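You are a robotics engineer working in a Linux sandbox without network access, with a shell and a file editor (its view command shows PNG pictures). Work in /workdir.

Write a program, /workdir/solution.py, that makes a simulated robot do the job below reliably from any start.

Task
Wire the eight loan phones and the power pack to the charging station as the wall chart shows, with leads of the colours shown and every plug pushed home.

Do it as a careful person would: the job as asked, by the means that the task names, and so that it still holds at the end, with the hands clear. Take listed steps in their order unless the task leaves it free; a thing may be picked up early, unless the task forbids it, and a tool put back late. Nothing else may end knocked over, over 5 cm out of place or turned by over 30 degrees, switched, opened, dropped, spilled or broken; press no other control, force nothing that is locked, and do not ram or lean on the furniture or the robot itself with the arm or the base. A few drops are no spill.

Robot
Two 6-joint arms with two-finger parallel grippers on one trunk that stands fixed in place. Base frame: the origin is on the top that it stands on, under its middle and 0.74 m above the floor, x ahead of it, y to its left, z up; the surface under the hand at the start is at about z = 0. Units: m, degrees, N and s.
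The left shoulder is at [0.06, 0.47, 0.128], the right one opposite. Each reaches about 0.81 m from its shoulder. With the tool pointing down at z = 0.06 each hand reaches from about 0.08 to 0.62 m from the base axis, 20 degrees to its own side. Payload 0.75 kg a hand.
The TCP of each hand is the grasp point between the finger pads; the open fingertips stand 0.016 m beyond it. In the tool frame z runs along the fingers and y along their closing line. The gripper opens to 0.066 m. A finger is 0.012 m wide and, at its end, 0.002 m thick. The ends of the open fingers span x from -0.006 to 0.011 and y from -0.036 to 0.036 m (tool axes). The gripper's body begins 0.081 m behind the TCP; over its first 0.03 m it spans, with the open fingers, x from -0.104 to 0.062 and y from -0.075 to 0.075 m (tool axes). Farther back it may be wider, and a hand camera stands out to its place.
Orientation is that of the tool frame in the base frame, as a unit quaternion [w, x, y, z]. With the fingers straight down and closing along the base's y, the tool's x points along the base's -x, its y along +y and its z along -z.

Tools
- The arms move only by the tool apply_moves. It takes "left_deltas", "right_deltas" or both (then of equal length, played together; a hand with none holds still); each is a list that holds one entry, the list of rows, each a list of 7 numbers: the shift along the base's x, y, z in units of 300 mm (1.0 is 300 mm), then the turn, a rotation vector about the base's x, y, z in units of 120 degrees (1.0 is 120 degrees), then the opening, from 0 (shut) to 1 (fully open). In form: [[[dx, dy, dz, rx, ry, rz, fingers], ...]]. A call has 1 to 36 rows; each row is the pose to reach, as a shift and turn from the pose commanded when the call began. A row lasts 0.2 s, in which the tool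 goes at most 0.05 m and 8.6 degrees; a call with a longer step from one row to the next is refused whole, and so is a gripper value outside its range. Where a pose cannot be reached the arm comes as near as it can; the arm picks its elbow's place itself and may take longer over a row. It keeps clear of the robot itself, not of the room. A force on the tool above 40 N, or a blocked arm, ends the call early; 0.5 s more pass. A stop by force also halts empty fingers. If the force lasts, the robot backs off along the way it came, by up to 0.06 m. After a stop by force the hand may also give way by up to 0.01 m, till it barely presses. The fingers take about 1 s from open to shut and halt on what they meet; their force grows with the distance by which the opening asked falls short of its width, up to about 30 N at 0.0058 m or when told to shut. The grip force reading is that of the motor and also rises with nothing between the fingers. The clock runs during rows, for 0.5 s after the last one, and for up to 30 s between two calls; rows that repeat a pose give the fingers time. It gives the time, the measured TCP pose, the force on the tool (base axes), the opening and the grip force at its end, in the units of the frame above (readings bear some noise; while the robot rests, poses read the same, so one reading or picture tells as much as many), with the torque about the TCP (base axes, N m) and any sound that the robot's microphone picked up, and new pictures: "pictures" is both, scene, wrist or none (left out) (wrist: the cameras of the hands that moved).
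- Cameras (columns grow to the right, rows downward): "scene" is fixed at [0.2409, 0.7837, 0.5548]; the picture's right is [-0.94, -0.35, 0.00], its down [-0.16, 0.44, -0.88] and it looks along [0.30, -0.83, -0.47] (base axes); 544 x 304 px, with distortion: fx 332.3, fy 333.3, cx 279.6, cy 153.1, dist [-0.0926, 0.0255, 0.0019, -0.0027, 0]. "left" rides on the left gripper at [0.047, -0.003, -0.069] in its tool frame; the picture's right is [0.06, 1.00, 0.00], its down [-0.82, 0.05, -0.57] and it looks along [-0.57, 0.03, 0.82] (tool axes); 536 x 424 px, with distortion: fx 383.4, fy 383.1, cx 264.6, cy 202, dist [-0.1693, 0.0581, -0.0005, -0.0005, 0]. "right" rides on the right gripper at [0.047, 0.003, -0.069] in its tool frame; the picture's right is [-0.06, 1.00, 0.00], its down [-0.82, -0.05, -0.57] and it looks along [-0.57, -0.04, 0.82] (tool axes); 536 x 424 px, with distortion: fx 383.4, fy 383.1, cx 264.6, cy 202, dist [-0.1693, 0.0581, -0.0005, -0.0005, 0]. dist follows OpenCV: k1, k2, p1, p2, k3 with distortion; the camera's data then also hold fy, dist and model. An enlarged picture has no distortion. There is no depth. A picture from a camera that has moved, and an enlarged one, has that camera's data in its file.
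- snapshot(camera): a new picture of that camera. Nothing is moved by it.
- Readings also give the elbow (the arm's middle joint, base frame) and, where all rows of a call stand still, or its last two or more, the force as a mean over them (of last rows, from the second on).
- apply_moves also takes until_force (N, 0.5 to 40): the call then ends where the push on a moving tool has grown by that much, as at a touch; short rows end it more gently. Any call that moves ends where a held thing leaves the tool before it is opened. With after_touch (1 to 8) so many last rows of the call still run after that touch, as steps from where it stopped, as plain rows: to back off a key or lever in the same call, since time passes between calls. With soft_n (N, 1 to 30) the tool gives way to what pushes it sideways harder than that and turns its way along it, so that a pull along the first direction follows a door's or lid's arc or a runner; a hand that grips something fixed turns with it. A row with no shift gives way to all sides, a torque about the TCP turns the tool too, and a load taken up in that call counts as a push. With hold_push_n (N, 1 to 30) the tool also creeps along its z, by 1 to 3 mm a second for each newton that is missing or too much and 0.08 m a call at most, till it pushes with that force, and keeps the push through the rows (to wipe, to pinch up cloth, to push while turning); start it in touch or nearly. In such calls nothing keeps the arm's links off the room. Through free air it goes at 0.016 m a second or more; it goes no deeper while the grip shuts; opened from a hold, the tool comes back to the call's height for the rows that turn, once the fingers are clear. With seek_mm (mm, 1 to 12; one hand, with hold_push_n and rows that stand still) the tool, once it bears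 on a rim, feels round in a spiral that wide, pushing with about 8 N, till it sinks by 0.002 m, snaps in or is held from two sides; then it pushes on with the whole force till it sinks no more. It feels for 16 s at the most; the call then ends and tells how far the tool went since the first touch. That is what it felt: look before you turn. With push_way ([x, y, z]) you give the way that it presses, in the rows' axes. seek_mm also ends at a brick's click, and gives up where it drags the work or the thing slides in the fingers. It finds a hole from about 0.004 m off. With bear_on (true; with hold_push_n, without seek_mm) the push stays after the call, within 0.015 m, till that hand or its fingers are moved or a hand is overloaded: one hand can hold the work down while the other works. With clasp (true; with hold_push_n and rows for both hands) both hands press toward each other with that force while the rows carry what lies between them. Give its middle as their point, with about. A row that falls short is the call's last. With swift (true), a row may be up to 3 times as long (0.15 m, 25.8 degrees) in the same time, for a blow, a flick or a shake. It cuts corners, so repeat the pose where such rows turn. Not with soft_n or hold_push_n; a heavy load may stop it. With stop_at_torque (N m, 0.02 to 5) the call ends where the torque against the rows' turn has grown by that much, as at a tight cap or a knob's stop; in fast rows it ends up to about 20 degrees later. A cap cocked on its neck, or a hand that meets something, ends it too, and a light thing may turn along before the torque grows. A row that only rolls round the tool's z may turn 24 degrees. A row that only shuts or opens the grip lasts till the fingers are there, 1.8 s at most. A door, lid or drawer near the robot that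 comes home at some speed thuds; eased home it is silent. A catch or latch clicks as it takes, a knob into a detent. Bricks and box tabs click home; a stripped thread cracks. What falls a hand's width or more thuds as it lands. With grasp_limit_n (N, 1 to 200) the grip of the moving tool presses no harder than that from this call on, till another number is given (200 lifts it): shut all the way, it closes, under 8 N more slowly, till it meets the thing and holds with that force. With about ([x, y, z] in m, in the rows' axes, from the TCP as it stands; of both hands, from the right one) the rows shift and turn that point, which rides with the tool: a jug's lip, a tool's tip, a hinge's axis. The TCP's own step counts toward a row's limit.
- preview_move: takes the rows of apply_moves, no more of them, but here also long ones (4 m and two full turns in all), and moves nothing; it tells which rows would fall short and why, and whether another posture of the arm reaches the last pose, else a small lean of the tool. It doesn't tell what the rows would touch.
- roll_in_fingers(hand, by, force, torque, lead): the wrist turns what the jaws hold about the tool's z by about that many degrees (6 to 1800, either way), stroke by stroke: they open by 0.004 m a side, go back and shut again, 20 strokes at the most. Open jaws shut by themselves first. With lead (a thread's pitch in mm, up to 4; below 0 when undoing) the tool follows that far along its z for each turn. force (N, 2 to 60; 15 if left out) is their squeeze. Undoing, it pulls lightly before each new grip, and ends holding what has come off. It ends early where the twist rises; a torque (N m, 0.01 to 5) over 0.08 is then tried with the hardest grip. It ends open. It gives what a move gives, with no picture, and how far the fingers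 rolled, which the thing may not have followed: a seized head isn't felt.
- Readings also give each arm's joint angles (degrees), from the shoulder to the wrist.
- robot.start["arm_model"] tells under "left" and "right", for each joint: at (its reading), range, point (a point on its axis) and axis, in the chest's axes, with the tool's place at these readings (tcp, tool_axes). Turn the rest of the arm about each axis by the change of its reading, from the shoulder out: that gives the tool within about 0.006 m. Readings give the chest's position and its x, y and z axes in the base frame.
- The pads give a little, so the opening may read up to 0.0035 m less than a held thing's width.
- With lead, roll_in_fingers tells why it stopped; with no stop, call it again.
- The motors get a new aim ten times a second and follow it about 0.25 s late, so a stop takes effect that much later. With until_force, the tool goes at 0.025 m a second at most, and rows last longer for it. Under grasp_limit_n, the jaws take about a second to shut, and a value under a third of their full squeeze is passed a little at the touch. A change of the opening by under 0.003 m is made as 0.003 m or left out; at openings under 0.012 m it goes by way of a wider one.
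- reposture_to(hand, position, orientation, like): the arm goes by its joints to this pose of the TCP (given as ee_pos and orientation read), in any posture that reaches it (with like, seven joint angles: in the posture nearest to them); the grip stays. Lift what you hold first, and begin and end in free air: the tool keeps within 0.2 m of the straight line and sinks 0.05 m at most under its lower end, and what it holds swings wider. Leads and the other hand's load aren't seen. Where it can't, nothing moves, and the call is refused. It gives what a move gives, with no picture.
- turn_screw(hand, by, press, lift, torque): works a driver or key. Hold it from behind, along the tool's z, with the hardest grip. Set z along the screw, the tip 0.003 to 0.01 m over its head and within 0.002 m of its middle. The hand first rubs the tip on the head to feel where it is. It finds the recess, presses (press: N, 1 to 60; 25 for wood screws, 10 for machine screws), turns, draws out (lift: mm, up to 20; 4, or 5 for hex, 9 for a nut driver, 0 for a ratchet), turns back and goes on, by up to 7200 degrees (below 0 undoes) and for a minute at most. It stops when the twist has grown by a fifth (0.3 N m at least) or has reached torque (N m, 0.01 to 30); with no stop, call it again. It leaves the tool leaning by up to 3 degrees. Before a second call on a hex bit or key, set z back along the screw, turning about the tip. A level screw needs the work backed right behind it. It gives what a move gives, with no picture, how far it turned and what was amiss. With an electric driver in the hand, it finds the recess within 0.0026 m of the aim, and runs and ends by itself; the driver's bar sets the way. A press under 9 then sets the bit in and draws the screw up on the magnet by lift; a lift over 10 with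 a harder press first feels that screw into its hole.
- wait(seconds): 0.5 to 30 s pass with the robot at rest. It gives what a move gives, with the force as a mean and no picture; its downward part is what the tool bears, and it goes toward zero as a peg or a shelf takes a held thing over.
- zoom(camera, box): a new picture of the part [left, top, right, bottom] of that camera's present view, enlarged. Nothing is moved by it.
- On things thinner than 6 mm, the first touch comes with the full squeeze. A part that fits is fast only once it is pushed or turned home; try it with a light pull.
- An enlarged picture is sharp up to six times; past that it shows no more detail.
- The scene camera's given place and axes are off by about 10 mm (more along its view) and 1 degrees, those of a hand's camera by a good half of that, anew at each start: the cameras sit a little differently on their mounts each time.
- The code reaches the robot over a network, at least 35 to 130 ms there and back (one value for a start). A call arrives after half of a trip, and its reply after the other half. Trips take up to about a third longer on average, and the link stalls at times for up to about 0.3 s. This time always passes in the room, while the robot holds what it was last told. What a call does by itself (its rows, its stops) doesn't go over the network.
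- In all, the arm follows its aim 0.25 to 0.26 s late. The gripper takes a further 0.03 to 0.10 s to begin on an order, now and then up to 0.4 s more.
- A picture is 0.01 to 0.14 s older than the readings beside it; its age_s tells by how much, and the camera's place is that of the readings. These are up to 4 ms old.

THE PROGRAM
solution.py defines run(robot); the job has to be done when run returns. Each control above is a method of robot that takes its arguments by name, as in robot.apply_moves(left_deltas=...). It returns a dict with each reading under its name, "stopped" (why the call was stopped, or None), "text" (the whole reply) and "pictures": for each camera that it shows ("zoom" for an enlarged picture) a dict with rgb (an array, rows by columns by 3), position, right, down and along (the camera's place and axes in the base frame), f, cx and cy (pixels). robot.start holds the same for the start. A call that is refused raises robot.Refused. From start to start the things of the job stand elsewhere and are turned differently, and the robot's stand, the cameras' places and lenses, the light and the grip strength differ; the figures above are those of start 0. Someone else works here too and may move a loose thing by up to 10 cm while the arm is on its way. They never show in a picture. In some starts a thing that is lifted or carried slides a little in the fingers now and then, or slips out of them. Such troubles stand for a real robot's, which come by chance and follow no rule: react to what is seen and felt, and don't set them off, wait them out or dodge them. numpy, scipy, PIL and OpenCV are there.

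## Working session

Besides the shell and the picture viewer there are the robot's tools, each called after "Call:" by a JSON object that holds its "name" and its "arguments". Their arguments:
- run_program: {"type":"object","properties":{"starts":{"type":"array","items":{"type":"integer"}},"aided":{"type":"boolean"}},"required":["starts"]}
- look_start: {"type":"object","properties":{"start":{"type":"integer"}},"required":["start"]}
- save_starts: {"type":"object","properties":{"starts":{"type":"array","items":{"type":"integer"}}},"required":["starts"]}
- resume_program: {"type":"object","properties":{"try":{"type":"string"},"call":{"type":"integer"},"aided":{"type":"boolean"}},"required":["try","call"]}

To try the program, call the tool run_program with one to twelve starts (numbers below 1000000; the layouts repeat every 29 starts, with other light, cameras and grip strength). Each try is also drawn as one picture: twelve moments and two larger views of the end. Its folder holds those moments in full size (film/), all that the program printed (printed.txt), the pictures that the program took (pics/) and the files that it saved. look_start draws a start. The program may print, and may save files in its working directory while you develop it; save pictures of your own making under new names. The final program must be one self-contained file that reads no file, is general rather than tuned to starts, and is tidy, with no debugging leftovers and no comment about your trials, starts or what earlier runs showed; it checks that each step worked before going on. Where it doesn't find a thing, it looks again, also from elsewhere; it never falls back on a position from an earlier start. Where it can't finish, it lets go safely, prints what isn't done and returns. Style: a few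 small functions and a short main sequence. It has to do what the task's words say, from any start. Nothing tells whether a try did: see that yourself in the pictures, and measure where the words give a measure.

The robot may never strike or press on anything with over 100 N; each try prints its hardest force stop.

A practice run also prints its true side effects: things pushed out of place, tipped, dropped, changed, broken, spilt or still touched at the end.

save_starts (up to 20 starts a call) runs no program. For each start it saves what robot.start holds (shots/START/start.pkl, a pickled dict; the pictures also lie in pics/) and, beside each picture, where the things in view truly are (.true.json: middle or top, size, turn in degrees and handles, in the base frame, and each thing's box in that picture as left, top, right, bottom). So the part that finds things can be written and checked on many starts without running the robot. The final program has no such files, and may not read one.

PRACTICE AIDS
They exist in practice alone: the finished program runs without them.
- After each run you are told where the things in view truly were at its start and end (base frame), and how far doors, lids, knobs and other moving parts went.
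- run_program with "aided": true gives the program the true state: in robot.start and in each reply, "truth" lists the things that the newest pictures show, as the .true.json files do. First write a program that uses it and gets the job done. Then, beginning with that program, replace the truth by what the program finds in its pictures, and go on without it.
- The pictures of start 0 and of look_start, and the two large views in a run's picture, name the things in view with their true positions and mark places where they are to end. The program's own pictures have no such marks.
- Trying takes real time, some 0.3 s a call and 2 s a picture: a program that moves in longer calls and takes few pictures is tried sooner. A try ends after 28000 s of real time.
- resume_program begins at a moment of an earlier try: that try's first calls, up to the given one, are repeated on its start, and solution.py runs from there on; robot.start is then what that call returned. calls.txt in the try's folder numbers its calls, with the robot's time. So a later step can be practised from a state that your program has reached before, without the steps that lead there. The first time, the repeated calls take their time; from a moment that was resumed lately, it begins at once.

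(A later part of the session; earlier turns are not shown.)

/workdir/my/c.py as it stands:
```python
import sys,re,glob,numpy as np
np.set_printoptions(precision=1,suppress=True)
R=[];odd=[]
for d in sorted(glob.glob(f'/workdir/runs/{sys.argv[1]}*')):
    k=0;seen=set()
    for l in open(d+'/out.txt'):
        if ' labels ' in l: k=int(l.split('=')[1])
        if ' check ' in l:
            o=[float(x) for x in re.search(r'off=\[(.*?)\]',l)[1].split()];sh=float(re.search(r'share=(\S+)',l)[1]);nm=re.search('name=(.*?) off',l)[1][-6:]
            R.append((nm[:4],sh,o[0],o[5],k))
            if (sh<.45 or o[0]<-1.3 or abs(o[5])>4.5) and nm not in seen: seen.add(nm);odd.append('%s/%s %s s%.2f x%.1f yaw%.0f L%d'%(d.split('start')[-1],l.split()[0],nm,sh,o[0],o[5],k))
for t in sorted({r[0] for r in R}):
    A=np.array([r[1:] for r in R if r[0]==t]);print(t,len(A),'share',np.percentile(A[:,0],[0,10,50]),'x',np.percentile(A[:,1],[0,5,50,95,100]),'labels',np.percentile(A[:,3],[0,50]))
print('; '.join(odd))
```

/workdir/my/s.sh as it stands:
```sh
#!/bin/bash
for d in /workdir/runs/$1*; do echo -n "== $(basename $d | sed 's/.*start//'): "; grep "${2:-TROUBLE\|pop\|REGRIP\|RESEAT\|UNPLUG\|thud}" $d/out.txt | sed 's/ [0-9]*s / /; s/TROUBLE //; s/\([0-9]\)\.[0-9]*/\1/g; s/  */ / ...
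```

Call:
{"name": "run_program", "arguments": {"starts": [22,11,13,14,17,23,24,25,27,28,1,8]}}

```text
start 22: the program ran to its end; ended at 247 s after 152 calls; force stops 0; side effects: none; picture: runs/036_start22/film.png
truly, at the start (base frame, m): white lead middle [0.117, 0.304, 0.002]; wide plug middle [0.205, 0.339, 0.004], turned -80.0 degrees; red lead middle [0.11, 0.189, 0.002]; wide plug middle [0.199, 0.221, 0.004], turned -82.0 degrees; white lead middle [0.068, 0.08, 0.003]; wide plug middle [0.162, 0.094, 0.004], turned -94.0 degrees; red lead middle [0.133, 0.049, 0.002]; wide plug middle [0.226, 0.07, 0.004], turned -90.0 degrees; red lead middle [0.129, -0.017, 0.002]; white lead middle [0.133, -0.102, 0.002]; wide plug middle [0.226, -0.082, 0.004], turned -90.0 degrees; white lead middle [0.111, -0.18, 0.002]; wide plug middle [0.203, -0.158, 0.004], turned -89.0 degrees; red lead middle [0.111, -0.249, 0.002]; wide plug middle [0.206, -0.237, 0.004], turned -95.0 degrees; black lead middle [0.056, -0.327, 0.002]
truly, at the end (base frame, m): white lead middle [0.138, 0.235, 0.014]; wide plug middle [0.256, 0.259, 0.028], turned -88.0 degrees; narrow plug middle [0.19, 0.166, 0.005], turned -108.0 degrees; red lead middle [-0.007, 0.226, 0.003]; wide plug middle [0.093, 0.248, 0.006], turned -90.0 degrees; narrow plug middle [0.077, 0.191, 0.004], turned -93.0 degrees; white lead middle [0.068, 0.08, 0.003]; wide plug middle [0.162, 0.094, 0.004], turned -94.0 degrees; red lead middle [0.133, 0.049, 0.002]; wide plug middle [0.226, 0.07, 0.004], turned -90.0 degrees; red lead middle [0.129, -0.017, 0.002]; wide plug middle [0.224, -0.004, 0.004], turned -95.0 degrees; white lead middle [0.133, -0.102, 0.002]; wide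 plug middle [0.226, -0.082, 0.004], turned -90.0 degrees; white lead middle [0.111, -0.18, 0.002]; wide plug middle [0.203, -0.158, 0.004], turned -89.0 degrees
Traceback (most recent call last):
  File "/workdir/src/g_job.py", line 225, in attempt
    step(*arguments)
    ~~~~^^^^^^^^^^^^
  File "/workdir/src/g_job.py", line 203, in advance
    if first.filled and not second.filled and (plug := self.other_end(link)):
                                                       ~~~~~~~~~~~~~~^^^^^^
  File "/workdir/src/g_job.py", line 168, in other_end
    plugs = [plug for plug in self.table.plugs if plug.colour == link.second.colour and (plug.kind is kind or not plug.looks)
                                                                                                                  ^^^^^^^^^^
AttributeError: 'Plug' object has no attribute 'looks'
real 496 cpu 30

start 11: the program ran to its end; ended at 169 s after 107 calls; force stops 0; side effects: none; picture: runs/036_start11/film.png
truly, at the start (base frame, m): white lead middle [0.23, 0.376, 0.002]; wide plug middle [0.322, 0.349, 0.004], turned -119.0 degrees; narrow plug middle [0.302, 0.314, 0.004], turned -119.0 degrees; red lead middle [0.221, 0.242, 0.004]; wide plug middle [0.313, 0.273, 0.004], turned -82.0 degrees; narrow plug middle [0.313, 0.235, 0.004], turned -86.0 degrees; white lead middle [0.217, 0.19, 0.004]; wide plug middle [0.307, 0.196, 0.005], turned -101.0 degrees; narrow plug middle [0.309, 0.154, 0.004], turned -101.0 degrees; red lead middle [0.217, 0.103, 0.002]; wide plug middle [0.311, 0.118, 0.004], turned -94.0 degrees; narrow plug middle [0.308, 0.078, 0.004], turned -94.0 degrees; red lead middle [0.227, 0.016, 0.002]; wide plug middle [0.319, 0.044, 0.004], turned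 -86.0 degrees; narrow plug middle [0.321, 0.004, 0.004], turned -86.0 degrees; white lead middle [0.212, -0.064, 0.002]
truly, at the end (base frame, m): white lead middle [0.272, 0.309, 0.008]; wide plug middle [0.384, 0.316, 0.029], turned -92.0 degrees; narrow plug middle [0.317, 0.222, 0.004], turned -127.0 degrees; red lead middle [0.035, 0.251, 0.003]; wide plug middle [0.131, 0.254, 0.006], turned -104.0 degrees; narrow plug middle [0.119, 0.208, 0.004], turned -101.0 degrees; white lead middle [0.038, 0.177, 0.003]; wide plug middle [0.131, 0.179, 0.006], turned -102.0 degrees; narrow plug middle [0.125, 0.142, 0.004], turned -99.0 degrees; red lead middle [0.217, 0.103, 0.002]; wide plug middle [0.311, 0.118, 0.004], turned -94.0 degrees; narrow plug middle [0.308, 0.078, 0.004], turned -94.0 degrees; red lead middle [0.227, 0.016, 0.002]; wide plug middle [0.319, 0.044, 0.004], turned -86.0 degrees; narrow plug middle [0.321, 0.004, 0.004], turned -86.0 degrees; white lead middle [0.212, -0.064, 0.002]
Traceback (most recent call last):
  File "/workdir/src/g_job.py", line 225, in attempt
    step(*arguments)
    ~~~~^^^^^^^^^^^^
  File "/workdir/src/g_job.py", line 203, in advance
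    if first.filled and not second.filled and (plug := self.other_end(link)):
                                                       ~~~~~~~~~~~~~~^^^^^^
  File "/workdir/src/g_job.py", line 168, in other_end
    plugs = [plug for plug in self.table.plugs if plug.colour == link.second.colour and (plug.kind is kind or not plug.looks)
                                                                                                                  ^^^^^^^^^^
AttributeError: 'Plug' object has no attribute 'looks'
real 392 cpu 22

start 13: the program ran to its end; ended at 167 s after 102 calls; force stops 0; side effects: none; picture: runs/036_start13/film.png
truly, at the start (base frame, m): white lead middle [0.295, 0.368, 0.002]; wide plug middle [0.39, 0.375, 0.004], turned -98.0 degrees; narrow plug middle [0.384, 0.336, 0.004], turned -98.0 degrees; red lead middle [0.3, 0.243, 0.002]; wide plug middle [0.388, 0.28, 0.004], turned -79.0 degrees; narrow plug middle [0.395, 0.241, 0.004], turned -79.0 degrees; white lead middle [0.253, 0.147, 0.002]; wide plug middle [0.328, 0.205, 0.004], turned -64.0 degrees; narrow plug middle [0.345, 0.169, 0.004], turned -64.0 degrees; red lead middle [0.296, 0.092, 0.002]; wide plug middle [0.388, 0.117, 0.004], turned -87.0 degrees; narrow plug middle [0.39, 0.077, 0.004], turned -87.0 degrees; red lead middle [0.319, 0.011, 0.002]; wide plug middle [0.406, 0.041, 0.004], turned -78.0 degrees; narrow plug middle [0.415, 0.002, 0.004], turned -78.0 degrees; white lead middle [0.234, -0.032, 0.002]
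truly, at the end (base frame, m): white lead middle [0.325, 0.285, 0.012]; wide plug middle [0.44, 0.305, 0.028], turned -89.0 degrees; narrow plug middle [0.38, 0.217, 0.004], turned -112.0 degrees; red lead middle [0.178, 0.278, 0.003]; wide plug middle [0.28, 0.299, 0.005], turned -90.0 degrees; narrow plug middle [0.261, 0.244, 0.004], turned -90.0 degrees; white lead middle [0.168, 0.198, 0.003]; wide plug middle [0.263, 0.212, 0.006], turned -96.0 degrees; narrow plug middle [0.256, 0.161, 0.004], turned -100.0 degrees; red lead middle [0.296, 0.092, 0.002]; wide plug middle [0.388, 0.117, 0.004], turned -87.0 degrees; narrow plug middle [0.39, 0.077, 0.004], turned -87.0 degrees; red lead middle [0.319, 0.011, 0.002]; wide plug middle [0.406, 0.041, 0.004], turned -78.0 degrees; narrow plug middle [0.415, 0.002, 0.004], turned -78.0 degrees; white lead middle [0.234, -0.032, 0.002]
Traceback (most recent call last):
  File "/workdir/src/g_job.py", line 225, in attempt
    step(*arguments)
    ~~~~^^^^^^^^^^^^
  File "/workdir/src/g_job.py", line 203, in advance
    if first.filled and not second.filled and (plug := self.other_end(link)):
                                                       ~~~~~~~~~~~~~~^^^^^^
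  File "/workdir/src/g_job.py", line 168, in other_end
    plugs = [plug for plug in self.table.plugs if plug.colour == link.second.colour and (plug.kind is kind or not plug.looks)
                                                                                                                  ^^^^^^^^^^
AttributeError: 'Plug' object has no attribute 'looks'
real 380 cpu 22

start 14: the program ran to its end; ended at 127 s after 89 calls; force stops 0; side effects: none; picture: runs/036_start14/film.png
truly, at the start (base frame, m): white lead middle [0.265, 0.375, 0.002]; wide plug middle [0.359, 0.38, 0.004], turned -100.0 degrees; narrow plug middle [0.353, 0.34, 0.004], turned -100.0 degrees; red lead middle [0.246, 0.244, 0.003]; wide plug middle [0.338, 0.277, 0.004], turned -78.0 degrees; narrow plug middle [0.335, 0.247, 0.004], turned -73.0 degrees; white lead middle [0.239, 0.197, 0.003]; wide plug middle [0.333, 0.195, 0.004], turned -102.0 degrees; narrow plug middle [0.327, 0.162, 0.004], turned -100.0 degrees; red lead middle [0.276, 0.097, 0.002]; wide plug middle [0.368, 0.124, 0.004], turned -86.0 degrees; narrow plug middle [0.37, 0.084, 0.004], turned -86.0 degrees; red lead middle [0.276, 0.012, 0.002]; wide plug middle [0.364, 0.048, 0.004], turned -80.0 degrees; narrow plug middle [0.371, 0.009, 0.004], turned -80.0 degrees; white lead middle [0.256, -0.056, 0.002]
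truly, at the end (base frame, m): white lead middle [0.296, 0.297, 0.007]; wide plug middle [0.407, 0.312, 0.028], turned -88.0 degrees; narrow plug middle [0.348, 0.215, 0.004], turned -122.0 degrees; red lead middle [0.134, 0.136, 0.006]; wide plug middle [0.201, 0.139, 0.008], turned -104.0 degrees; narrow plug middle [0.234, 0.167, 0.004], turned -66.0 degrees; white lead middle [0.207, 0.134, 0.003]; wide plug middle [0.294, 0.16, 0.004], turned -84.0 degrees; narrow plug middle [0.301, 0.143, 0.004], turned -74.0 degrees; red lead middle [0.276, 0.097, 0.002]; wide plug middle [0.368, 0.124, 0.004], turned -86.0 degrees; narrow plug middle [0.37, 0.084, 0.004], turned -86.0 degrees; red lead middle [0.276, 0.012, 0.002]; narrow plug middle [0.371, 0.009, 0.004], turned -80.0 degrees; narrow plug middle [0.376, -0.148, 0.004], turned -90.0 degrees; red lead middle [0.269, -0.201, 0.003]
Traceback (most recent call last):
  File "/workdir/src/g_job.py", line 225, in attempt
    step(*arguments)
    ~~~~^^^^^^^^^^^^
  File "/workdir/src/g_job.py", line 203, in advance
    if first.filled and not second.filled and (plug := self.other_end(link)):
                                                       ~~~~~~~~~~~~~~^^^^^^
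  File "/workdir/src/g_job.py", line 168, in other_end
    plugs = [plug for plug in self.table.plugs if plug.colour == link.second.colour and (plug.kind is kind or not plug.looks)
                                                                                                                  ^^^^^^^^^^
AttributeError: 'Plug' object has no attribute 'looks'
real 319 cpu 17

start 17: the program ran to its end; ended at 158 s after 99 calls; force stops 0; side effects: none; picture: runs/036_start17/film.png
truly, at the start (base frame, m): white lead middle [0.185, 0.298, 0.002]; narrow plug middle [0.271, 0.259, 0.004], turned -102.0 degrees; red lead middle [0.106, 0.18, 0.002]; wide plug middle [0.198, 0.207, 0.004], turned -86.0 degrees; narrow plug middle [0.2, 0.168, 0.004], turned -86.0 degrees; white lead middle [0.203, 0.136, 0.002]; wide plug middle [0.296, 0.158, 0.004], turned -89.0 degrees; narrow plug middle [0.295, 0.118, 0.004], turned -90.0 degrees; red lead middle [0.163, 0.049, 0.002]; wide plug middle [0.255, 0.072, 0.004], turned -88.0 degrees; narrow plug middle [0.256, 0.032, 0.004], turned -88.0 degrees; red lead middle [0.195, -0.031, 0.002]; wide plug middle [0.286, -0.002, 0.004], turned -84.0 degrees; narrow plug middle [0.29, -0.042, 0.004], turned -84.0 degrees; white lead middle [0.183, -0.102, 0.002]; wide plug middle [0.276, -0.082, 0.004], turned -90.0 degrees
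truly, at the end (base frame, m): white lead middle [0.217, 0.252, 0.009]; wide plug middle [0.327, 0.259, 0.029], turned -91.0 degrees; narrow plug middle [0.266, 0.17, 0.004], turned -123.0 degrees; red lead middle [0.052, 0.206, 0.003]; wide plug middle [0.147, 0.217, 0.005], turned -97.0 degrees; narrow plug middle [0.142, 0.173, 0.004], turned -98.0 degrees; white lead middle [-0.047, 0.286, 0.003]; wide plug middle [0.049, 0.294, 0.006], turned -101.0 degrees; narrow plug middle [0.037, 0.245, 0.004], turned -102.0 degrees; red lead middle [0.163, 0.049, 0.002]; wide plug middle [0.255, 0.072, 0.004], turned -88.0 degrees; narrow plug middle [0.256, 0.032, 0.004], turned -88.0 degrees; red lead middle [0.195, -0.031, 0.002]; wide plug middle [0.286, -0.002, 0.004], turned -84.0 degrees; narrow plug middle [0.29, -0.042, 0.004], turned -84.0 degrees; white lead middle [0.183, -0.102, 0.002]
Traceback (most recent call last):
  File "/workdir/src/g_job.py", line 225, in attempt
    step(*arguments)
    ~~~~^^^^^^^^^^^^
  File "/workdir/src/g_job.py", line 203, in advance
    if first.filled and not second.filled and (plug := self.other_end(link)):
                                                       ~~~~~~~~~~~~~~^^^^^^
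  File "/workdir/src/g_job.py", line 168, in other_end
    plugs = [plug for plug in self.table.plugs if plug.colour == link.second.colour and (plug.kind is kind or not plug.looks)
                                                                                                                  ^^^^^^^^^^
AttributeError: 'Plug' object has no attribute 'looks'
real 347 cpu 21

start 23: the program ran to its end; ended at 158 s after 103 calls; force stops 0; side effects: none; picture: runs/036_start23/film.png
truly, at the start (base frame, m): white lead middle [0.235, 0.346, 0.002]; wide plug middle [0.33, 0.347, 0.004], turned -102.0 degrees; narrow plug middle [0.322, 0.308, 0.004], turned -102.0 degrees; red lead middle [0.243, 0.214, 0.002]; wide plug middle [0.338, 0.222, 0.004], turned -97.0 degrees; narrow plug middle [0.333, 0.183, 0.004], turned -97.0 degrees; white lead middle [0.264, 0.113, 0.002]; wide plug middle [0.355, 0.141, 0.004], turned -85.0 degrees; narrow plug middle [0.358, 0.101, 0.004], turned -85.0 degrees; red lead middle [0.233, 0.049, 0.002]; wide plug middle [0.326, 0.07, 0.004], turned -90.0 degrees; narrow plug middle [0.326, 0.03, 0.004], turned -90.0 degrees; red lead middle [0.194, -0.025, 0.002]; wide plug middle [0.286, -0.002, 0.004], turned -88.0 degrees; narrow plug middle [0.287, -0.042, 0.004], turned -88.0 degrees; white lead middle [0.231, -0.103, 0.002]
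truly, at the end (base frame, m): white lead middle [0.094, 0.13, 0.003]; wide plug middle [0.173, 0.179, 0.004], turned -72.0 degrees; narrow plug middle [0.188, 0.145, 0.005], turned -67.0 degrees; red lead middle [0.113, 0.261, 0.003]; wide plug middle [0.202, 0.276, 0.006], turned -100.0 degrees; narrow plug middle [0.209, 0.232, 0.004], turned -94.0 degrees; white lead middle [0.273, 0.243, 0.01]; wide plug middle [0.383, 0.259, 0.028], turned -90.0 degrees; narrow plug middle [0.323, 0.154, 0.004], turned -128.0 degrees; red lead middle [0.233, 0.049, 0.002]; wide plug middle [0.326, 0.07, 0.004], turned -90.0 degrees; narrow plug middle [0.326, 0.03, 0.004], turned -90.0 degrees; red lead middle [0.194, -0.025, 0.002]; wide plug middle [0.286, -0.002, 0.004], turned -88.0 degrees; narrow plug middle [0.287, -0.042, 0.004], turned -88.0 degrees; white lead middle [0.231, -0.103, 0.002]
Traceback (most recent call last):
  File "/workdir/src/g_job.py", line 225, in attempt
    step(*arguments)
    ~~~~^^^^^^^^^^^^
  File "/workdir/src/g_job.py", line 203, in advance
    if first.filled and not second.filled and (plug := self.other_end(link)):
                                                       ~~~~~~~~~~~~~~^^^^^^
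  File "/workdir/src/g_job.py", line 168, in other_end
    plugs = [plug for plug in self.table.plugs if plug.colour == link.second.colour and (plug.kind is kind or not plug.looks)
                                                                                                                  ^^^^^^^^^^
AttributeError: 'Plug' object has no attribute 'looks'
real 367 cpu 21

start 24: the program ran to its end; ended at 174 s after 106 calls; force stops 0; side effects: none; picture: runs/036_start24/film.png
truly, at the start (base frame, m): white lead middle [0.174, 0.319, 0.002]; wide plug middle [0.268, 0.333, 0.004], turned -94.0 degrees; narrow plug middle [0.265, 0.293, 0.004], turned -94.0 degrees; red lead middle [0.233, 0.251, 0.002]; wide plug middle [0.326, 0.272, 0.004], turned -90.0 degrees; narrow plug middle [0.326, 0.232, 0.004], turned -90.0 degrees; white lead middle [0.194, 0.167, 0.002]; wide plug middle [0.285, 0.197, 0.004], turned -84.0 degrees; narrow plug middle [0.288, 0.157, 0.004], turned -84.0 degrees; red lead middle [0.201, 0.078, 0.002]; wide plug middle [0.288, 0.118, 0.004], turned -78.0 degrees; narrow plug middle [0.296, 0.079, 0.004], turned -78.0 degrees; red lead middle [0.233, 0.023, 0.002]; wide plug middle [0.326, 0.044, 0.004], turned -90.0 degrees; narrow plug middle [0.326, 0.004, 0.004], turned -90.0 degrees; white lead middle [0.233, -0.053, 0.002]
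truly, at the end (base frame, m): white lead middle [0.272, 0.313, 0.008]; wide plug middle [0.384, 0.319, 0.029], turned -93.0 degrees; narrow plug middle [0.314, 0.224, 0.004], turned -129.0 degrees; red lead middle [0.032, 0.257, 0.003]; wide plug middle [0.129, 0.257, 0.006], turned -104.0 degrees; narrow plug middle [0.112, 0.204, 0.004], turned -109.0 degrees; white lead middle [0.031, 0.16, 0.003]; wide plug middle [0.125, 0.167, 0.006], turned -101.0 degrees; narrow plug middle [0.117, 0.118, 0.004], turned -103.0 degrees; red lead middle [0.201, 0.078, 0.002]; wide plug middle [0.288, 0.118, 0.004], turned -78.0 degrees; red lead middle [0.233, 0.023, 0.002]; wide plug middle [0.326, 0.044, 0.004], turned -90.0 degrees; white lead middle [0.233, -0.053, 0.002]; wide plug middle [0.326, -0.032, 0.004], turned -90.0 degrees; white lead middle [0.218, -0.121, 0.002]
Traceback (most recent call last):
  File "/workdir/src/g_job.py", line 225, in attempt
    step(*arguments)
    ~~~~^^^^^^^^^^^^
  File "/workdir/src/g_job.py", line 203, in advance
    if first.filled and not second.filled and (plug := self.other_end(link)):
                                                       ~~~~~~~~~~~~~~^^^^^^
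  File "/workdir/src/g_job.py", line 168, in other_end
    plugs = [plug for plug in self.table.plugs if plug.colour == link.second.colour and (plug.kind is kind or not plug.looks)
                                                                                                                  ^^^^^^^^^^
AttributeError: 'Plug' object has no attribute 'looks'
real 376 cpu 21

start 25: the program ran to its end; ended at 169 s after 103 calls; force stops 0; side effects: none; picture: runs/036_start25/film.png
truly, at the start (base frame, m): white lead middle [0.261, 0.277, 0.002]; wide plug middle [0.356, 0.286, 0.004], turned -97.0 degrees; narrow plug middle [0.35, 0.246, 0.004], turned -97.0 degrees; red lead middle [0.306, 0.189, 0.002]; wide plug middle [0.401, 0.191, 0.004], turned -101.0 degrees; narrow plug middle [0.393, 0.152, 0.004], turned -101.0 degrees; white lead middle [0.304, 0.079, 0.002]; wide plug middle [0.393, 0.114, 0.004], turned -81.0 degrees; narrow plug middle [0.399, 0.075, 0.004], turned -81.0 degrees; red lead middle [0.287, 0.007, 0.002]; wide plug middle [0.381, 0.024, 0.004], turned -92.0 degrees; narrow plug middle [0.379, -0.016, 0.004], turned -92.0 degrees; red lead middle [0.262, -0.058, 0.003]; wide plug middle [0.358, -0.052, 0.004], turned -94.0 degrees; narrow plug middle [0.351, -0.068, 0.004], turned -83.0 degrees; white lead middle [0.263, -0.11, 0.003]
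truly, at the end (base frame, m): white lead middle [0.311, 0.195, 0.011]; wide plug middle [0.43, 0.214, 0.028], turned -88.0 degrees; narrow plug middle [0.362, 0.127, 0.004], turned -110.0 degrees; red lead middle [0.168, 0.209, 0.003]; wide plug middle [0.251, 0.228, 0.006], turned -99.0 degrees; narrow plug middle [0.267, 0.196, 0.004], turned -84.0 degrees; white lead middle [0.158, 0.132, 0.003]; wide plug middle [0.252, 0.149, 0.006], turned -95.0 degrees; narrow plug middle [0.247, 0.097, 0.004], turned -99.0 degrees; red lead middle [0.287, 0.007, 0.002]; wide plug middle [0.381, 0.024, 0.004], turned -92.0 degrees; narrow plug middle [0.379, -0.016, 0.004], turned -92.0 degrees; red lead middle [0.262, -0.058, 0.003]; wide plug middle [0.358, -0.052, 0.004], turned -94.0 degrees; narrow plug middle [0.351, -0.068, 0.004], turned -83.0 degrees; white lead middle [0.263, -0.11, 0.003]
Traceback (most recent call last):
  File "/workdir/src/g_job.py", line 225, in attempt
    step(*arguments)
    ~~~~^^^^^^^^^^^^
  File "/workdir/src/g_job.py", line 203, in advance
    if first.filled and not second.filled and (plug := self.other_end(link)):
                                                       ~~~~~~~~~~~~~~^^^^^^
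  File "/workdir/src/g_job.py", line 168, in other_end
    plugs = [plug for plug in self.table.plugs if plug.colour == link.second.colour and (plug.kind is kind or not plug.looks)
                                                                                                                  ^^^^^^^^^^
AttributeError: 'Plug' object has no attribute 'looks'
real 370 cpu 22

start 27: the program ran to its end; ended at 158 s after 101 calls; force stops 0; side effects: none; picture: runs/036_start27/film.png
truly, at the start (base frame, m): white lead middle [0.252, 0.353, 0.002]; wide plug middle [0.347, 0.356, 0.004], turned -101.0 degrees; narrow plug middle [0.339, 0.316, 0.004], turned -101.0 degrees; red lead middle [0.178, 0.187, 0.002]; wide plug middle [0.27, 0.211, 0.004], turned -88.0 degrees; white lead middle [0.231, 0.141, 0.002]; wide plug middle [0.327, 0.147, 0.004], turned -106.0 degrees; narrow plug middle [0.316, 0.108, 0.004], turned -106.0 degrees; red lead middle [0.22, 0.065, 0.002]; wide plug middle [0.316, 0.068, 0.004], turned -101.0 degrees; narrow plug middle [0.308, 0.029, 0.004], turned -101.0 degrees; red lead middle [0.21, -0.038, 0.002]; wide plug middle [0.3, -0.008, 0.004], turned -84.0 degrees; narrow plug middle [0.304, -0.048, 0.004], turned -84.0 degrees; white lead middle [0.229, -0.11, 0.002]; wide plug middle [0.319, -0.081, 0.004], turned -85.0 degrees
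truly, at the end (base frame, m): white lead middle [0.042, 0.117, 0.003]; wide plug middle [0.127, 0.161, 0.004], turned -75.0 degrees; narrow plug middle [0.135, 0.124, 0.005], turned -71.0 degrees; red lead middle [0.116, 0.242, 0.003]; wide plug middle [0.2, 0.261, 0.006], turned -101.0 degrees; narrow plug middle [0.216, 0.224, 0.004], turned -87.0 degrees; white lead middle [0.264, 0.221, 0.011]; wide plug middle [0.379, 0.257, 0.028], turned -89.0 degrees; narrow plug middle [0.322, 0.152, 0.004], turned -116.0 degrees; red lead middle [0.22, 0.065, 0.002]; wide plug middle [0.316, 0.068, 0.004], turned -101.0 degrees; red lead middle [0.21, -0.038, 0.002]; wide plug middle [0.3, -0.008, 0.004], turned -84.0 degrees; white lead middle [0.229, -0.11, 0.002]; wide plug middle [0.319, -0.081, 0.004], turned -85.0 degrees; white lead middle [0.172, -0.204, 0.003]
Traceback (most recent call last):
  File "/workdir/src/g_job.py", line 225, in attempt
    step(*arguments)
    ~~~~^^^^^^^^^^^^
  File "/workdir/src/g_job.py", line 203, in advance
    if first.filled and not second.filled and (plug := self.other_end(link)):
                                                       ~~~~~~~~~~~~~~^^^^^^
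  File "/workdir/src/g_job.py", line 168, in other_end
    plugs = [plug for plug in self.table.plugs if plug.colour == link.second.colour and (plug.kind is kind or not plug.looks)
                                                                                                                  ^^^^^^^^^^
AttributeError: 'Plug' object has no attribute 'looks'
real 360 cpu 20

start 28: the program ran to its end; ended at 167 s after 105 calls; force stops 0; side effects: none; picture: runs/036_start28/film.png
truly, at the start (base frame, m): white lead middle [0.289, 0.333, 0.002]; wide plug middle [0.376, 0.293, 0.004], turned -127.0 degrees; narrow plug middle [0.351, 0.261, 0.004], turned -127.0 degrees; red lead middle [0.283, 0.201, 0.002]; wide plug middle [0.376, 0.222, 0.004], turned -90.0 degrees; narrow plug middle [0.376, 0.182, 0.004], turned -90.0 degrees; white lead middle [0.284, 0.129, 0.002]; wide plug middle [0.378, 0.142, 0.004], turned -95.0 degrees; narrow plug middle [0.374, 0.103, 0.004], turned -95.0 degrees; red lead middle [0.262, 0.055, 0.002]; wide plug middle [0.356, 0.066, 0.004], turned -96.0 degrees; narrow plug middle [0.352, 0.026, 0.004], turned -96.0 degrees; red lead middle [0.27, -0.034, 0.002]; wide plug middle [0.362, -0.01, 0.004], turned -88.0 degrees; narrow plug middle [0.363, -0.05, 0.004], turned -88.0 degrees; white lead middle [0.277, -0.096, 0.002]
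truly, at the end (base frame, m): white lead middle [0.312, 0.237, 0.011]; wide plug middle [0.423, 0.255, 0.028], turned -89.0 degrees; narrow plug middle [0.363, 0.153, 0.004], turned -124.0 degrees; red lead middle [0.157, 0.261, 0.004]; wide plug middle [0.243, 0.28, 0.006], turned -100.0 degrees; narrow plug middle [0.255, 0.244, 0.004], turned -85.0 degrees; white lead middle [0.077, 0.192, 0.003]; wide plug middle [0.174, 0.203, 0.006], turned -99.0 degrees; narrow plug middle [0.159, 0.144, 0.004], turned -105.0 degrees; red lead middle [0.262, 0.055, 0.002]; wide plug middle [0.356, 0.066, 0.004], turned -96.0 degrees; narrow plug middle [0.352, 0.026, 0.004], turned -96.0 degrees; red lead middle [0.27, -0.034, 0.002]; wide plug middle [0.362, -0.01, 0.004], turned -88.0 degrees; narrow plug middle [0.363, -0.05, 0.004], turned -88.0 degrees; white lead middle [0.277, -0.096, 0.002]
Traceback (most recent call last):
  File "/workdir/src/g_job.py", line 225, in attempt
    step(*arguments)
    ~~~~^^^^^^^^^^^^
  File "/workdir/src/g_job.py", line 203, in advance
    if first.filled and not second.filled and (plug := self.other_end(link)):
                                                       ~~~~~~~~~~~~~~^^^^^^
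  File "/workdir/src/g_job.py", line 168, in other_end
    plugs = [plug for plug in self.table.plugs if plug.colour == link.second.colour and (plug.kind is kind or not plug.looks)
                                                                                                                  ^^^^^^^^^^
AttributeError: 'Plug' object has no attribute 'looks'
real 372 cpu 23

start 1: the program ran to its end; ended at 162 s after 103 calls; force stops 0; side effects: none; picture: runs/036_start1/film.png
truly, at the start (base frame, m): white lead middle [0.169, 0.268, 0.002]; wide plug middle [0.263, 0.28, 0.004], turned -96.0 degrees; narrow plug middle [0.259, 0.24, 0.004], turned -96.0 degrees; red lead middle [0.261, 0.214, 0.002]; wide plug middle [0.334, 0.277, 0.004], turned -84.0 degrees; narrow plug middle [0.337, 0.238, 0.004], turned -84.0 degrees; white lead middle [0.211, 0.125, 0.002]; wide plug middle [0.303, 0.15, 0.004], turned -88.0 degrees; narrow plug middle [0.304, 0.11, 0.004], turned -88.0 degrees; red lead middle [0.229, 0.057, 0.002]; wide plug middle [0.324, 0.066, 0.004], turned -97.0 degrees; narrow plug middle [0.319, 0.026, 0.004], turned -97.0 degrees; red lead middle [0.25, -0.033, 0.002]; wide plug middle [0.343, -0.012, 0.004], turned -90.0 degrees; narrow plug middle [0.343, -0.052, 0.004], turned -90.0 degrees; white lead middle [0.243, -0.109, 0.002]
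truly, at the end (base frame, m): white lead middle [0.259, 0.247, 0.008]; wide plug middle [0.37, 0.261, 0.028], turned -87.0 degrees; narrow plug middle [0.304, 0.159, 0.004], turned -127.0 degrees; red lead middle [0.044, 0.155, 0.002]; wide plug middle [0.118, 0.22, 0.005], turned -92.0 degrees; narrow plug middle [0.132, 0.144, 0.004], turned -100.0 degrees; white lead middle [0.107, 0.178, 0.005]; wide plug middle [0.195, 0.208, 0.006], turned -90.0 degrees; narrow plug middle [0.202, 0.14, 0.004], turned -104.0 degrees; red lead middle [0.229, 0.057, 0.002]; wide plug middle [0.324, 0.066, 0.004], turned -97.0 degrees; narrow plug middle [0.319, 0.026, 0.004], turned -97.0 degrees; red lead middle [0.25, -0.033, 0.002]; wide plug middle [0.343, -0.012, 0.004], turned -90.0 degrees; narrow plug middle [0.343, -0.052, 0.004], turned -90.0 degrees; white lead middle [0.243, -0.109, 0.002]
Traceback (most recent call last):
  File "/workdir/src/g_job.py", line 225, in attempt
    step(*arguments)
    ~~~~^^^^^^^^^^^^
  File "/workdir/src/g_job.py", line 203, in advance
    if first.filled and not second.filled and (plug := self.other_end(link)):
                                                       ~~~~~~~~~~~~~~^^^^^^
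  File "/workdir/src/g_job.py", line 168, in other_end
    plugs = [plug for plug in self.table.plugs if plug.colour == link.second.colour and (plug.kind is kind or not plug.looks)
                                                                                                                  ^^^^^^^^^^
AttributeError: 'Plug' object has no attribute 'looks'
real 384 cpu 21

start 8: the program ran to its end; ended at 163 s after 105 calls; force stops 0; side effects: none; picture: runs/036_start8/film.png
truly, at the start (base frame, m): white lead middle [0.188, 0.223, 0.002]; wide plug middle [0.251, 0.294, 0.004], turned -54.0 degrees; narrow plug middle [0.274, 0.262, 0.004], turned -54.0 degrees; red lead middle [0.258, 0.186, 0.004]; wide plug middle [0.344, 0.226, 0.004], turned -76.0 degrees; narrow plug middle [0.354, 0.187, 0.004], turned -80.0 degrees; white lead middle [0.261, 0.149, 0.002]; wide plug middle [0.36, 0.144, 0.004], turned -102.0 degrees; narrow plug middle [0.338, 0.106, 0.004], turned -100.0 degrees; red lead middle [0.248, 0.045, 0.002]; wide plug middle [0.34, 0.069, 0.004], turned -87.0 degrees; narrow plug middle [0.342, 0.029, 0.004], turned -87.0 degrees; red lead middle [0.239, -0.021, 0.002]; wide plug middle [0.331, -0.002, 0.004], turned -89.0 degrees; narrow plug middle [0.332, -0.037, 0.004], turned -92.0 degrees; white lead middle [0.206, -0.021, 0.005]
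truly, at the end (base frame, m): white lead middle [0.085, 0.197, 0.005]; wide plug middle [0.167, 0.243, 0.004], turned -73.0 degrees; narrow plug middle [0.178, 0.208, 0.006], turned -71.0 degrees; red lead middle [0.081, 0.143, 0.003]; wide plug middle [0.174, 0.157, 0.006], turned -97.0 degrees; narrow plug middle [0.173, 0.115, 0.004], turned -95.0 degrees; white lead middle [0.286, 0.247, 0.008]; wide plug middle [0.396, 0.265, 0.028], turned -89.0 degrees; narrow plug middle [0.335, 0.159, 0.004], turned -125.0 degrees; red lead middle [0.248, 0.045, 0.002]; wide plug middle [0.34, 0.069, 0.004], turned -87.0 degrees; narrow plug middle [0.342, 0.029, 0.004], turned -87.0 degrees; red lead middle [0.239, -0.021, 0.002]; wide plug middle [0.331, -0.002, 0.004], turned -89.0 degrees; narrow plug middle [0.332, -0.037, 0.004], turned -92.0 degrees; white lead middle [0.206, -0.021, 0.005]
Traceback (most recent call last):
  File "/workdir/src/g_job.py", line 225, in attempt
    step(*arguments)
    ~~~~^^^^^^^^^^^^
  File "/workdir/src/g_job.py", line 203, in advance
    if first.filled and not second.filled and (plug := self.other_end(link)):
                                                       ~~~~~~~~~~~~~~^^^^^^
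  File "/workdir/src/g_job.py", line 168, in other_end
    plugs = [plug for plug in self.table.plugs if plug.colour == link.second.colour and (plug.kind is kind or not plug.looks)
                                                                                                                  ^^^^^^^^^^
AttributeError: 'Plug' object has no attribute 'looks'
real 374 cpu 22
```

```bash
cd /workdir/my; bash s.sh 036 "" 45 22; python c.py 036; grep -c "leant" ../runs/036*/out.txt | grep -v ":0"
```

```text
== 1: 
== 11: 
== 13: 
== 14: 
== 17: 
== 22: 69 cut;93 cut;
== 23: 
== 24: 
== 25: 
== 27: 
== 28: 
== 8: 
```

```bash
cd /workdir/src; wc -l *.py; cat f_handling.py
```

```text
  167 a_base.py
  233 b_arm.py
  242 c_station.py
   72 d_plugs.py
  140 e_table.py
  234 f_handling.py
  270 g_job.py
 1358 total


# ---------------------------------------------------------------- handling plugs

HANG = 0.32               # a lead whose one plug is held this high hangs clear of the others,
DANGLE = (0.065, 0.015)   # with its other plug so far behind it and beside it
EMPTY = 1.5 * MM          # fingers that close farther hold nothing
PUSHING = np.array([22, 27, 32, 36]) * DEG   # leans of the fingers that keep them off a socket's face


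@dataclasses.dataclass(eq=False)
class Socket:
    """A socket; its pose is that of a plug pushed home in it."""
    name: str
    colour: str
    kind: Kind
    mark: tuple
    pose: np.ndarray
    filled: bool = False
    home: bool = False


def level(pose, z):
    return shift(*pose[:2, 3], z) @ turn(z=heading(pose))


def overhead(arms, place, distance, slant):
    """The first arm that can, and a tool pose at which its camera looks down on a place, slanted by so many degrees or a few more."""
    for arm, lean in itertools.product(arms, range(slant, 60, 5)):
        tool = shift(*place) @ hand((lean - 35) * DEG) @ shift(*-carry(arm.camera, (0, 0, distance)))
        if arm.reaches(tool):
            return arm, tool
    raise Trouble("a place is out of both cameras' sight")


def hold(kind, pitch, clearance=0.0):
    """The tool's pose, in a lying plug's frame, that holds it with the fingertips so far off the table."""
    clearance += 10 * MM * max(-np.sin(pitch), 0)
    return shift(3 * MM - kind.body[0], 0, clearance - kind.body[2] / 2) @ hand(pitch) @ shift(*-FINGERTIP * (1, 0, 1))


def handles(arm, holding, pose):
    return all(arm.reaches(pose @ shift(x, 0, z) @ holding) for x, z in ((0.01, 0), (-0.03, 0.04)))


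def choose_hand(rig, kind, pose, goal):
    """An arm, and a lean of its fingers, with which it reaches a plug and, if any does, its goal too."""
    for poses, pitches in ((pose, goal), PUSHING), ((pose,), np.r_[PUSHING, 0.2, 0, -0.2, -0.4, -0.6]):
        for arm in sorted(rig.arms, key=lambda arm: max(norm(pose[:3, 3] - arm.shoulder) for pose in poses)):
            for pitch in pitches:
                if all(handles(arm, hold(kind, pitch), pose) for pose in poses):
                    return arm, pitch
    raise Trouble("a plug is out of both arms' reach")


class Grip:
    """One plug in one hand, from the table to where it is to go; held is its pose in the tool's frame."""

    def __init__(self, rig, plug, goal):
        self.rig, self.plug, self.kind, self.goal, self.held = rig, plug, plug.kind, goal, None
        self.arm, self.pitch = choose_hand(rig, plug.kind, plug.pose, goal)
        self.refuge = plug.pose   # where to lay it down in case of trouble

    @property
    def pose(self):
        return self.arm.tool @ self.held

    @property
    def side(self):
        """To which side of this plug the cable likes to curl: 1 is left, -1 right."""
        return 1 if self.kind is NARROW else -1

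    def fit(self, view, kind, pose, sigma, reach):
        pose, share = fit_outline(view, self.plug.colour, kind, pose, np.repeat([MM, DEG], 3) * sigma, reach, self.held is not None)
        note("fit", view, colour=self.plug.colour, kind=kind.name, pose=pose, share=share)
        return share, kind, pose

    def examine(self):
        """Looks closely at the lying plug; gives its exact pose."""
        rig, arm, plug = self.rig, self.arm, self.plug
        rig.make_room(arm)
        arm.opening = 40 * MM
        views = [plug.pose @ shift(x, 0, z) @ hold(plug.kind, self.pitch) for x, z in ((-0.03, 0.09), (-0.02, 0.036))]
        rig.move({arm: [arm.raised()] + views}, 40 * MM)
        view = rig.look(arm, carry(plug.pose, plug.kind.solid), 15 * MM)
        fit = lambda priors: max((self.fit(view, kind, prior, (5, 5, 1.5, 8, 7, 6), 8) for kind in KINDS[plug.colour] for prior in priors), key=FIRST)
        share, kind, pose = fit([plug.pose])
        odd = [shift(z=3 * MM) @ turn(x=roll * DEG) for roll in (-40, 40, 90)] + [turn(z=yaw * DEG) for yaw in (-50, -25, 25, 50)]
        if share < 0.6 and (best := fit([plug.pose @ shift(-0.012) @ way @ shift(0.012) for way in odd]))[0] > 0.7:
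            share, kind, pose = best
        if share < 0.45:
            plug.tries += 2
            raise Trouble(f"no {plug.colour} plug lies where one was seen")
        self.kind, plug.kind, plug.checked = kind, kind, True
        note("lies", None, at=gap(np.eye(4), pose) / U, pitch=self.pitch / DEG, arm=arm.name, crowding=plug.crowding)
        return pose

    def close(self, pose):
        """Grips the plug; if it lies crowded, with barely open fingers and at another spot with each try."""
        rig, arm, kind, spots = self.rig, self.arm, self.kind, self.plug.spots
        ahead, on_edge = spots[(self.plug.tries - 1) % len(spots)], abs(pose[2, 1]) > 0.87
        middle = pose @ shift(*kind.middle) @ shift(ahead * MM)
        middle = level(middle, max(middle[2, 3] - MM, kind.body[2] / 2))
        ways = [middle @ turn(y=share * np.clip(dip(pose) - 3 * DEG, 0, 20 * DEG)) @ shift(*-kind.middle) @ hold(kind, self.pitch, MM) for share in (1, 0.5, 0)]
        around = next((way for way in ways if arm.reaches(shift(z=0.016) @ way)), ways[-1])
        above = shift(z=0.016) @ around
        arm.opening = kind.body[2 if on_edge or ahead == NECK else 1] + (4 if len(spots) > 1 else 10) * MM
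        rig.move({arm: [above, around, around]}, 4.5 * MM, 0)
        note("first", None, miss=gap(around, arm.tool) / U, force=arm.force)
        rig.trim(arm, around)
        note("down", None, miss=gap(around, arm.tool) / U)
        if norm(gap(around, arm.tool)[:3]) > 8 * MM:
            raise Trouble("something is in the fingers' way")
        rig.grip(arm, 0)
        if arm.width < EMPTY:
            raise Trouble("the fingers missed the plug")
        seen = inv(arm.tool) @ pose
        self.held = shift(seen[0, 3], 0, seen[2, 3]) @ hand(dip(seen))
        if on_edge:   # so that it is laid down aslant and topples
            self.held = self.held @ turn(x=45 * DEG * arm.side) @ shift(z=-0.01)
        note("grasp", None, width=arm.width / MM, inhand=(carry(inv(self.held), FINGERTIP * (1, 0, 1)) + kind.body * (1, 0, 0.5)) / MM, lean=dip(hand(0) @ self.held) / DEG)

    def pull(self, side):
        """Draws the plug out of its socket; the fingers come down shut on one side of it, to part the cables above."""
        rig, arm, seat = self.rig, self.arm, self.plug.pose
        rig.make_room(arm)
        arm.opening, self.refuge = 0, shift(-0.1, seat[1, 3] - 0.03)
        way = [seat @ shift(-0.002, y, z) @ hold(self.kind, self.pitch) for y, z in ((0.012 * side, 0.08), (0.012 * side, 0.016), (0, 0.016))]
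        rig.move({arm: [arm.raised(), way[0]]}, 40 * MM)
        rig.move({arm: way}, 10 * MM)
        rig.grip(arm, self.kind.body[1] + 10 * MM)
        self.close(seat @ shift(-MM))
        for force in 2, 8, 16:
            self.push([seat @ shift(-depth * MM) for depth in (3, 7, 12)], (-force / 2, -force, -force))
            note("pull", None, F=force, at=(inv(seat) @ self.pose)[:3, 3] / MM, force=arm.force, width=arm.width / MM)
            if (inv(seat) @ self.pose)[0, 3] < -self.kind.pin[0]:
                return self.go([seat @ shift(-0.03)], 10 * MM)
        self.release()
        raise Trouble("a plug did not come out")

    def sound(self):
        """Whether the plug, as it is held, can be pushed home at its goal."""
        body, holding = self.kind.body, inv(self.held)
        ahead, _, above = carry(holding, FINGERTIP * (1, 0, 1)) + body * (1, 0, 0.5)   # the fingertips, from the body's lower rear edge
        square = abs(self.arm.width + MM - body[1]) < MM and -2 * MM < ahead < 7.5 * MM and above < 4.5 * MM
        return square and 15 * DEG < dip(hand(0) @ self.held) < 46 * DEG and self.arm.reaches(self.goal @ shift(0.004) @ holding)

    def aloft(self, pose, dangle=(0, 0)):
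        """A tool pose that has the plug, or its dangling other end, over a place, tilted and turned no more than the reach demands."""
        away = np.arctan2(*carry(inv(pose), self.arm.shoulder)[1::-1] * -1)
        for tilt, share in sorted(itertools.product(np.arange(0, 71, 10) * DEG, (0, 0.35, 0.7, 1)), key=sum):
            beside = shift(dangle[0] * np.cos(tilt), -dangle[1] * self.side, 0.7 * dangle[0] * np.sin(tilt))
            if self.arm.reaches(tool := pose @ turn(z=share * away) @ beside @ turn(y=-tilt) @ inv(self.held)):
                note("aloft", None, tilt=tilt / DEG, yaw=share * away / DEG) if dangle[0] and pose[2, 3] < HANG else 0
                return tool
        return pose @ inv(self.held)

    def go(self, poses, pace=30 * MM):
        self.rig.move({self.arm: [self.aloft(pose) for pose in poses]}, pace)

    def swing(self, place):
        """Lifts the whole lead clear and lets it down again, the held plug over a place and the other on the table beside it."""
        start, end = level(self.pose, 0) @ shift(-0.03, 0.03 * self.side), place @ shift(0, 0.05 * self.side)
        self.go([shift(z=0.03) @ self.pose], 12 * MM)
        lane = max(min(start[0, 3], end[0, 3]), self.arm.base[0, 3] + 0.13)   # behind the wired leads, ahead of the mast
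        way = [start, start, shift(max(lane - start[0, 3], 0)) @ start, shift(lane - end[0, 3]) @ end, end]
        way = [self.aloft(level(pose, HANG), DANGLE) for pose in way]
        self.rig.move({self.arm: [self.aloft(level(self.pose, 0.18))] + way + 13 * way[-1:]}, 25 * MM)
        touching = self.aloft(level(end, HANG - 0.045), DANGLE)
        self.refuge = place
        self.rig.move({self.arm: [touching] + [self.aloft(level(place, z)) for z in (0.18, 0.06)]}, 25 * MM)

    def release(self):
        rig, arm, self.held = self.rig, self.arm, None
        rig.send({arm: [(arm.aim + arm.q) / 2, arm.q]})
        rig.grip(arm, self.kind.body[1] + 10 * MM)
        rig.move({arm: [arm.tool @ shift(z=-0.03)]}, 15 * MM)

    def lay(self, place):
        self.go([level(place, 0.05), level(place, self.kind.body[2] / 2 + MM)], 15 * MM)
        self.release()

    def sight(self, socket):
        """Looks at the held plug and the socket together; gives the plug's pose at which its pin touches the mouth."""
        arm, kind = self.arm, self.kind
        view = self.rig.look(arm, np.r_[carry(self.pose, kind.solid), [socket.pose[:3, 3]]])
        share, _, pose = self.fit(view, kind, self.pose, (1, 1, 1, 2, 4, 1.5), 5)
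        point, score = spot(view, socket.pose @ UPRIGHT, socket.mark, 4 * MM)
        note("sight", None, slip=gap(self.pose, pose) / U, port=None if point is None else carry(inv(socket.pose), point) / MM, score=score)
        self.held = inv(arm.tool) @ pose
        if share < 0.35 or not self.sound():
            raise Trouble("the plug has shifted in the fingers")
        if score < 0.55:
            raise Trouble(f"{socket.name} does not show")
        return frame(socket.pose[:3, :3], point) @ shift(-kind.pin[0])

    def push(self, poses, forces):
        """Leads the plug through nearby poses, one a row, pushing along its pin with the forces; tells whether all rows ran."""
        arm, aims = self.arm, []
        course = [arm.course([pose @ inv(self.held)], 30 * MM)[-1] for pose in poses]
        for q, aim, force in zip(course, arm.ahead(course), forces):
            T, J = arm.jacobian(q + arm.offsets)
            plug = T @ self.held
            aims.append(aim + J.T @ np.r_[plug[:3, 0], np.cross((plug - T)[:3, 3], plug[:3, 0])] * force / STIFFNESS)
        return self.rig.send({arm: aims})

    def press(self, mouth, aside):
        """Feels for the mouth so many millimetres aside and, if the pin enters, pushes till it snaps home; else backs off."""
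        arm, aim = self.arm, aside + self.arm.drift
        self.rig.heard.discard("snap")
        at = lambda depth: mouth @ shift(depth * MM, *aim * MM)
        where = lambda: (inv(mouth) @ self.pose)[:3, 3] / MM
        if self.push([at(depth) for depth in (-9, -4.5, -2.5, -1, 0.5, 0.8, 1.1, 1.4, 1.4, 1.4, 1.4)], (0, 0, 0, 0, 0, 2, 5, 8, 8, 8, 4)):
            arm.drift = np.clip(arm.drift + 0.6 * (aside - where()[1:]), -3, 3)
        note("peck", None, aside=aside, aim=aim, at=where(), force=self.arm.force)
        begun = where()[0]
        for force, entered in (12, 0.9), (16, max(begun + 0.6, 2.5)), (20, 3.5), (23, 3.5), (26, 3.5):
            depth = where()[0]
            if "snap" in self.rig.heard or not entered < depth < 14 or norm(where()[1:]) > 3:
                break
            self.push([at(depth + 1)] + 4 * [at(depth + 2)], (force - 2, force, force, force, 0.6 * force))
            note("push", None, F=force, at=where(), force=self.arm.force)
        if "snap" not in self.rig.heard:
            self.push([at(depth) for depth in (where()[0] - 1, -4, -12, -20, -26)], [0] * 5)
        return "snap" in self.rig.heard

    def insert(self, socket):
        for aside in (0, 0), (0, 0), (0, -1), (0, 1), (1, 0), (-1, 0), (0, -2), (0, 2):
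            self.rig.move({self.arm: [socket.pose @ shift(-self.kind.pin[0] - 14 * MM) @ inv(self.held)]}, 6 * MM, 1)
            if self.press(self.sight(socket), aside):
                socket.filled = socket.home = True
                note("SEATED", None, name=socket.name)
                return self.release()
        raise Trouble(f"the plug did not go into {socket.name}")
```

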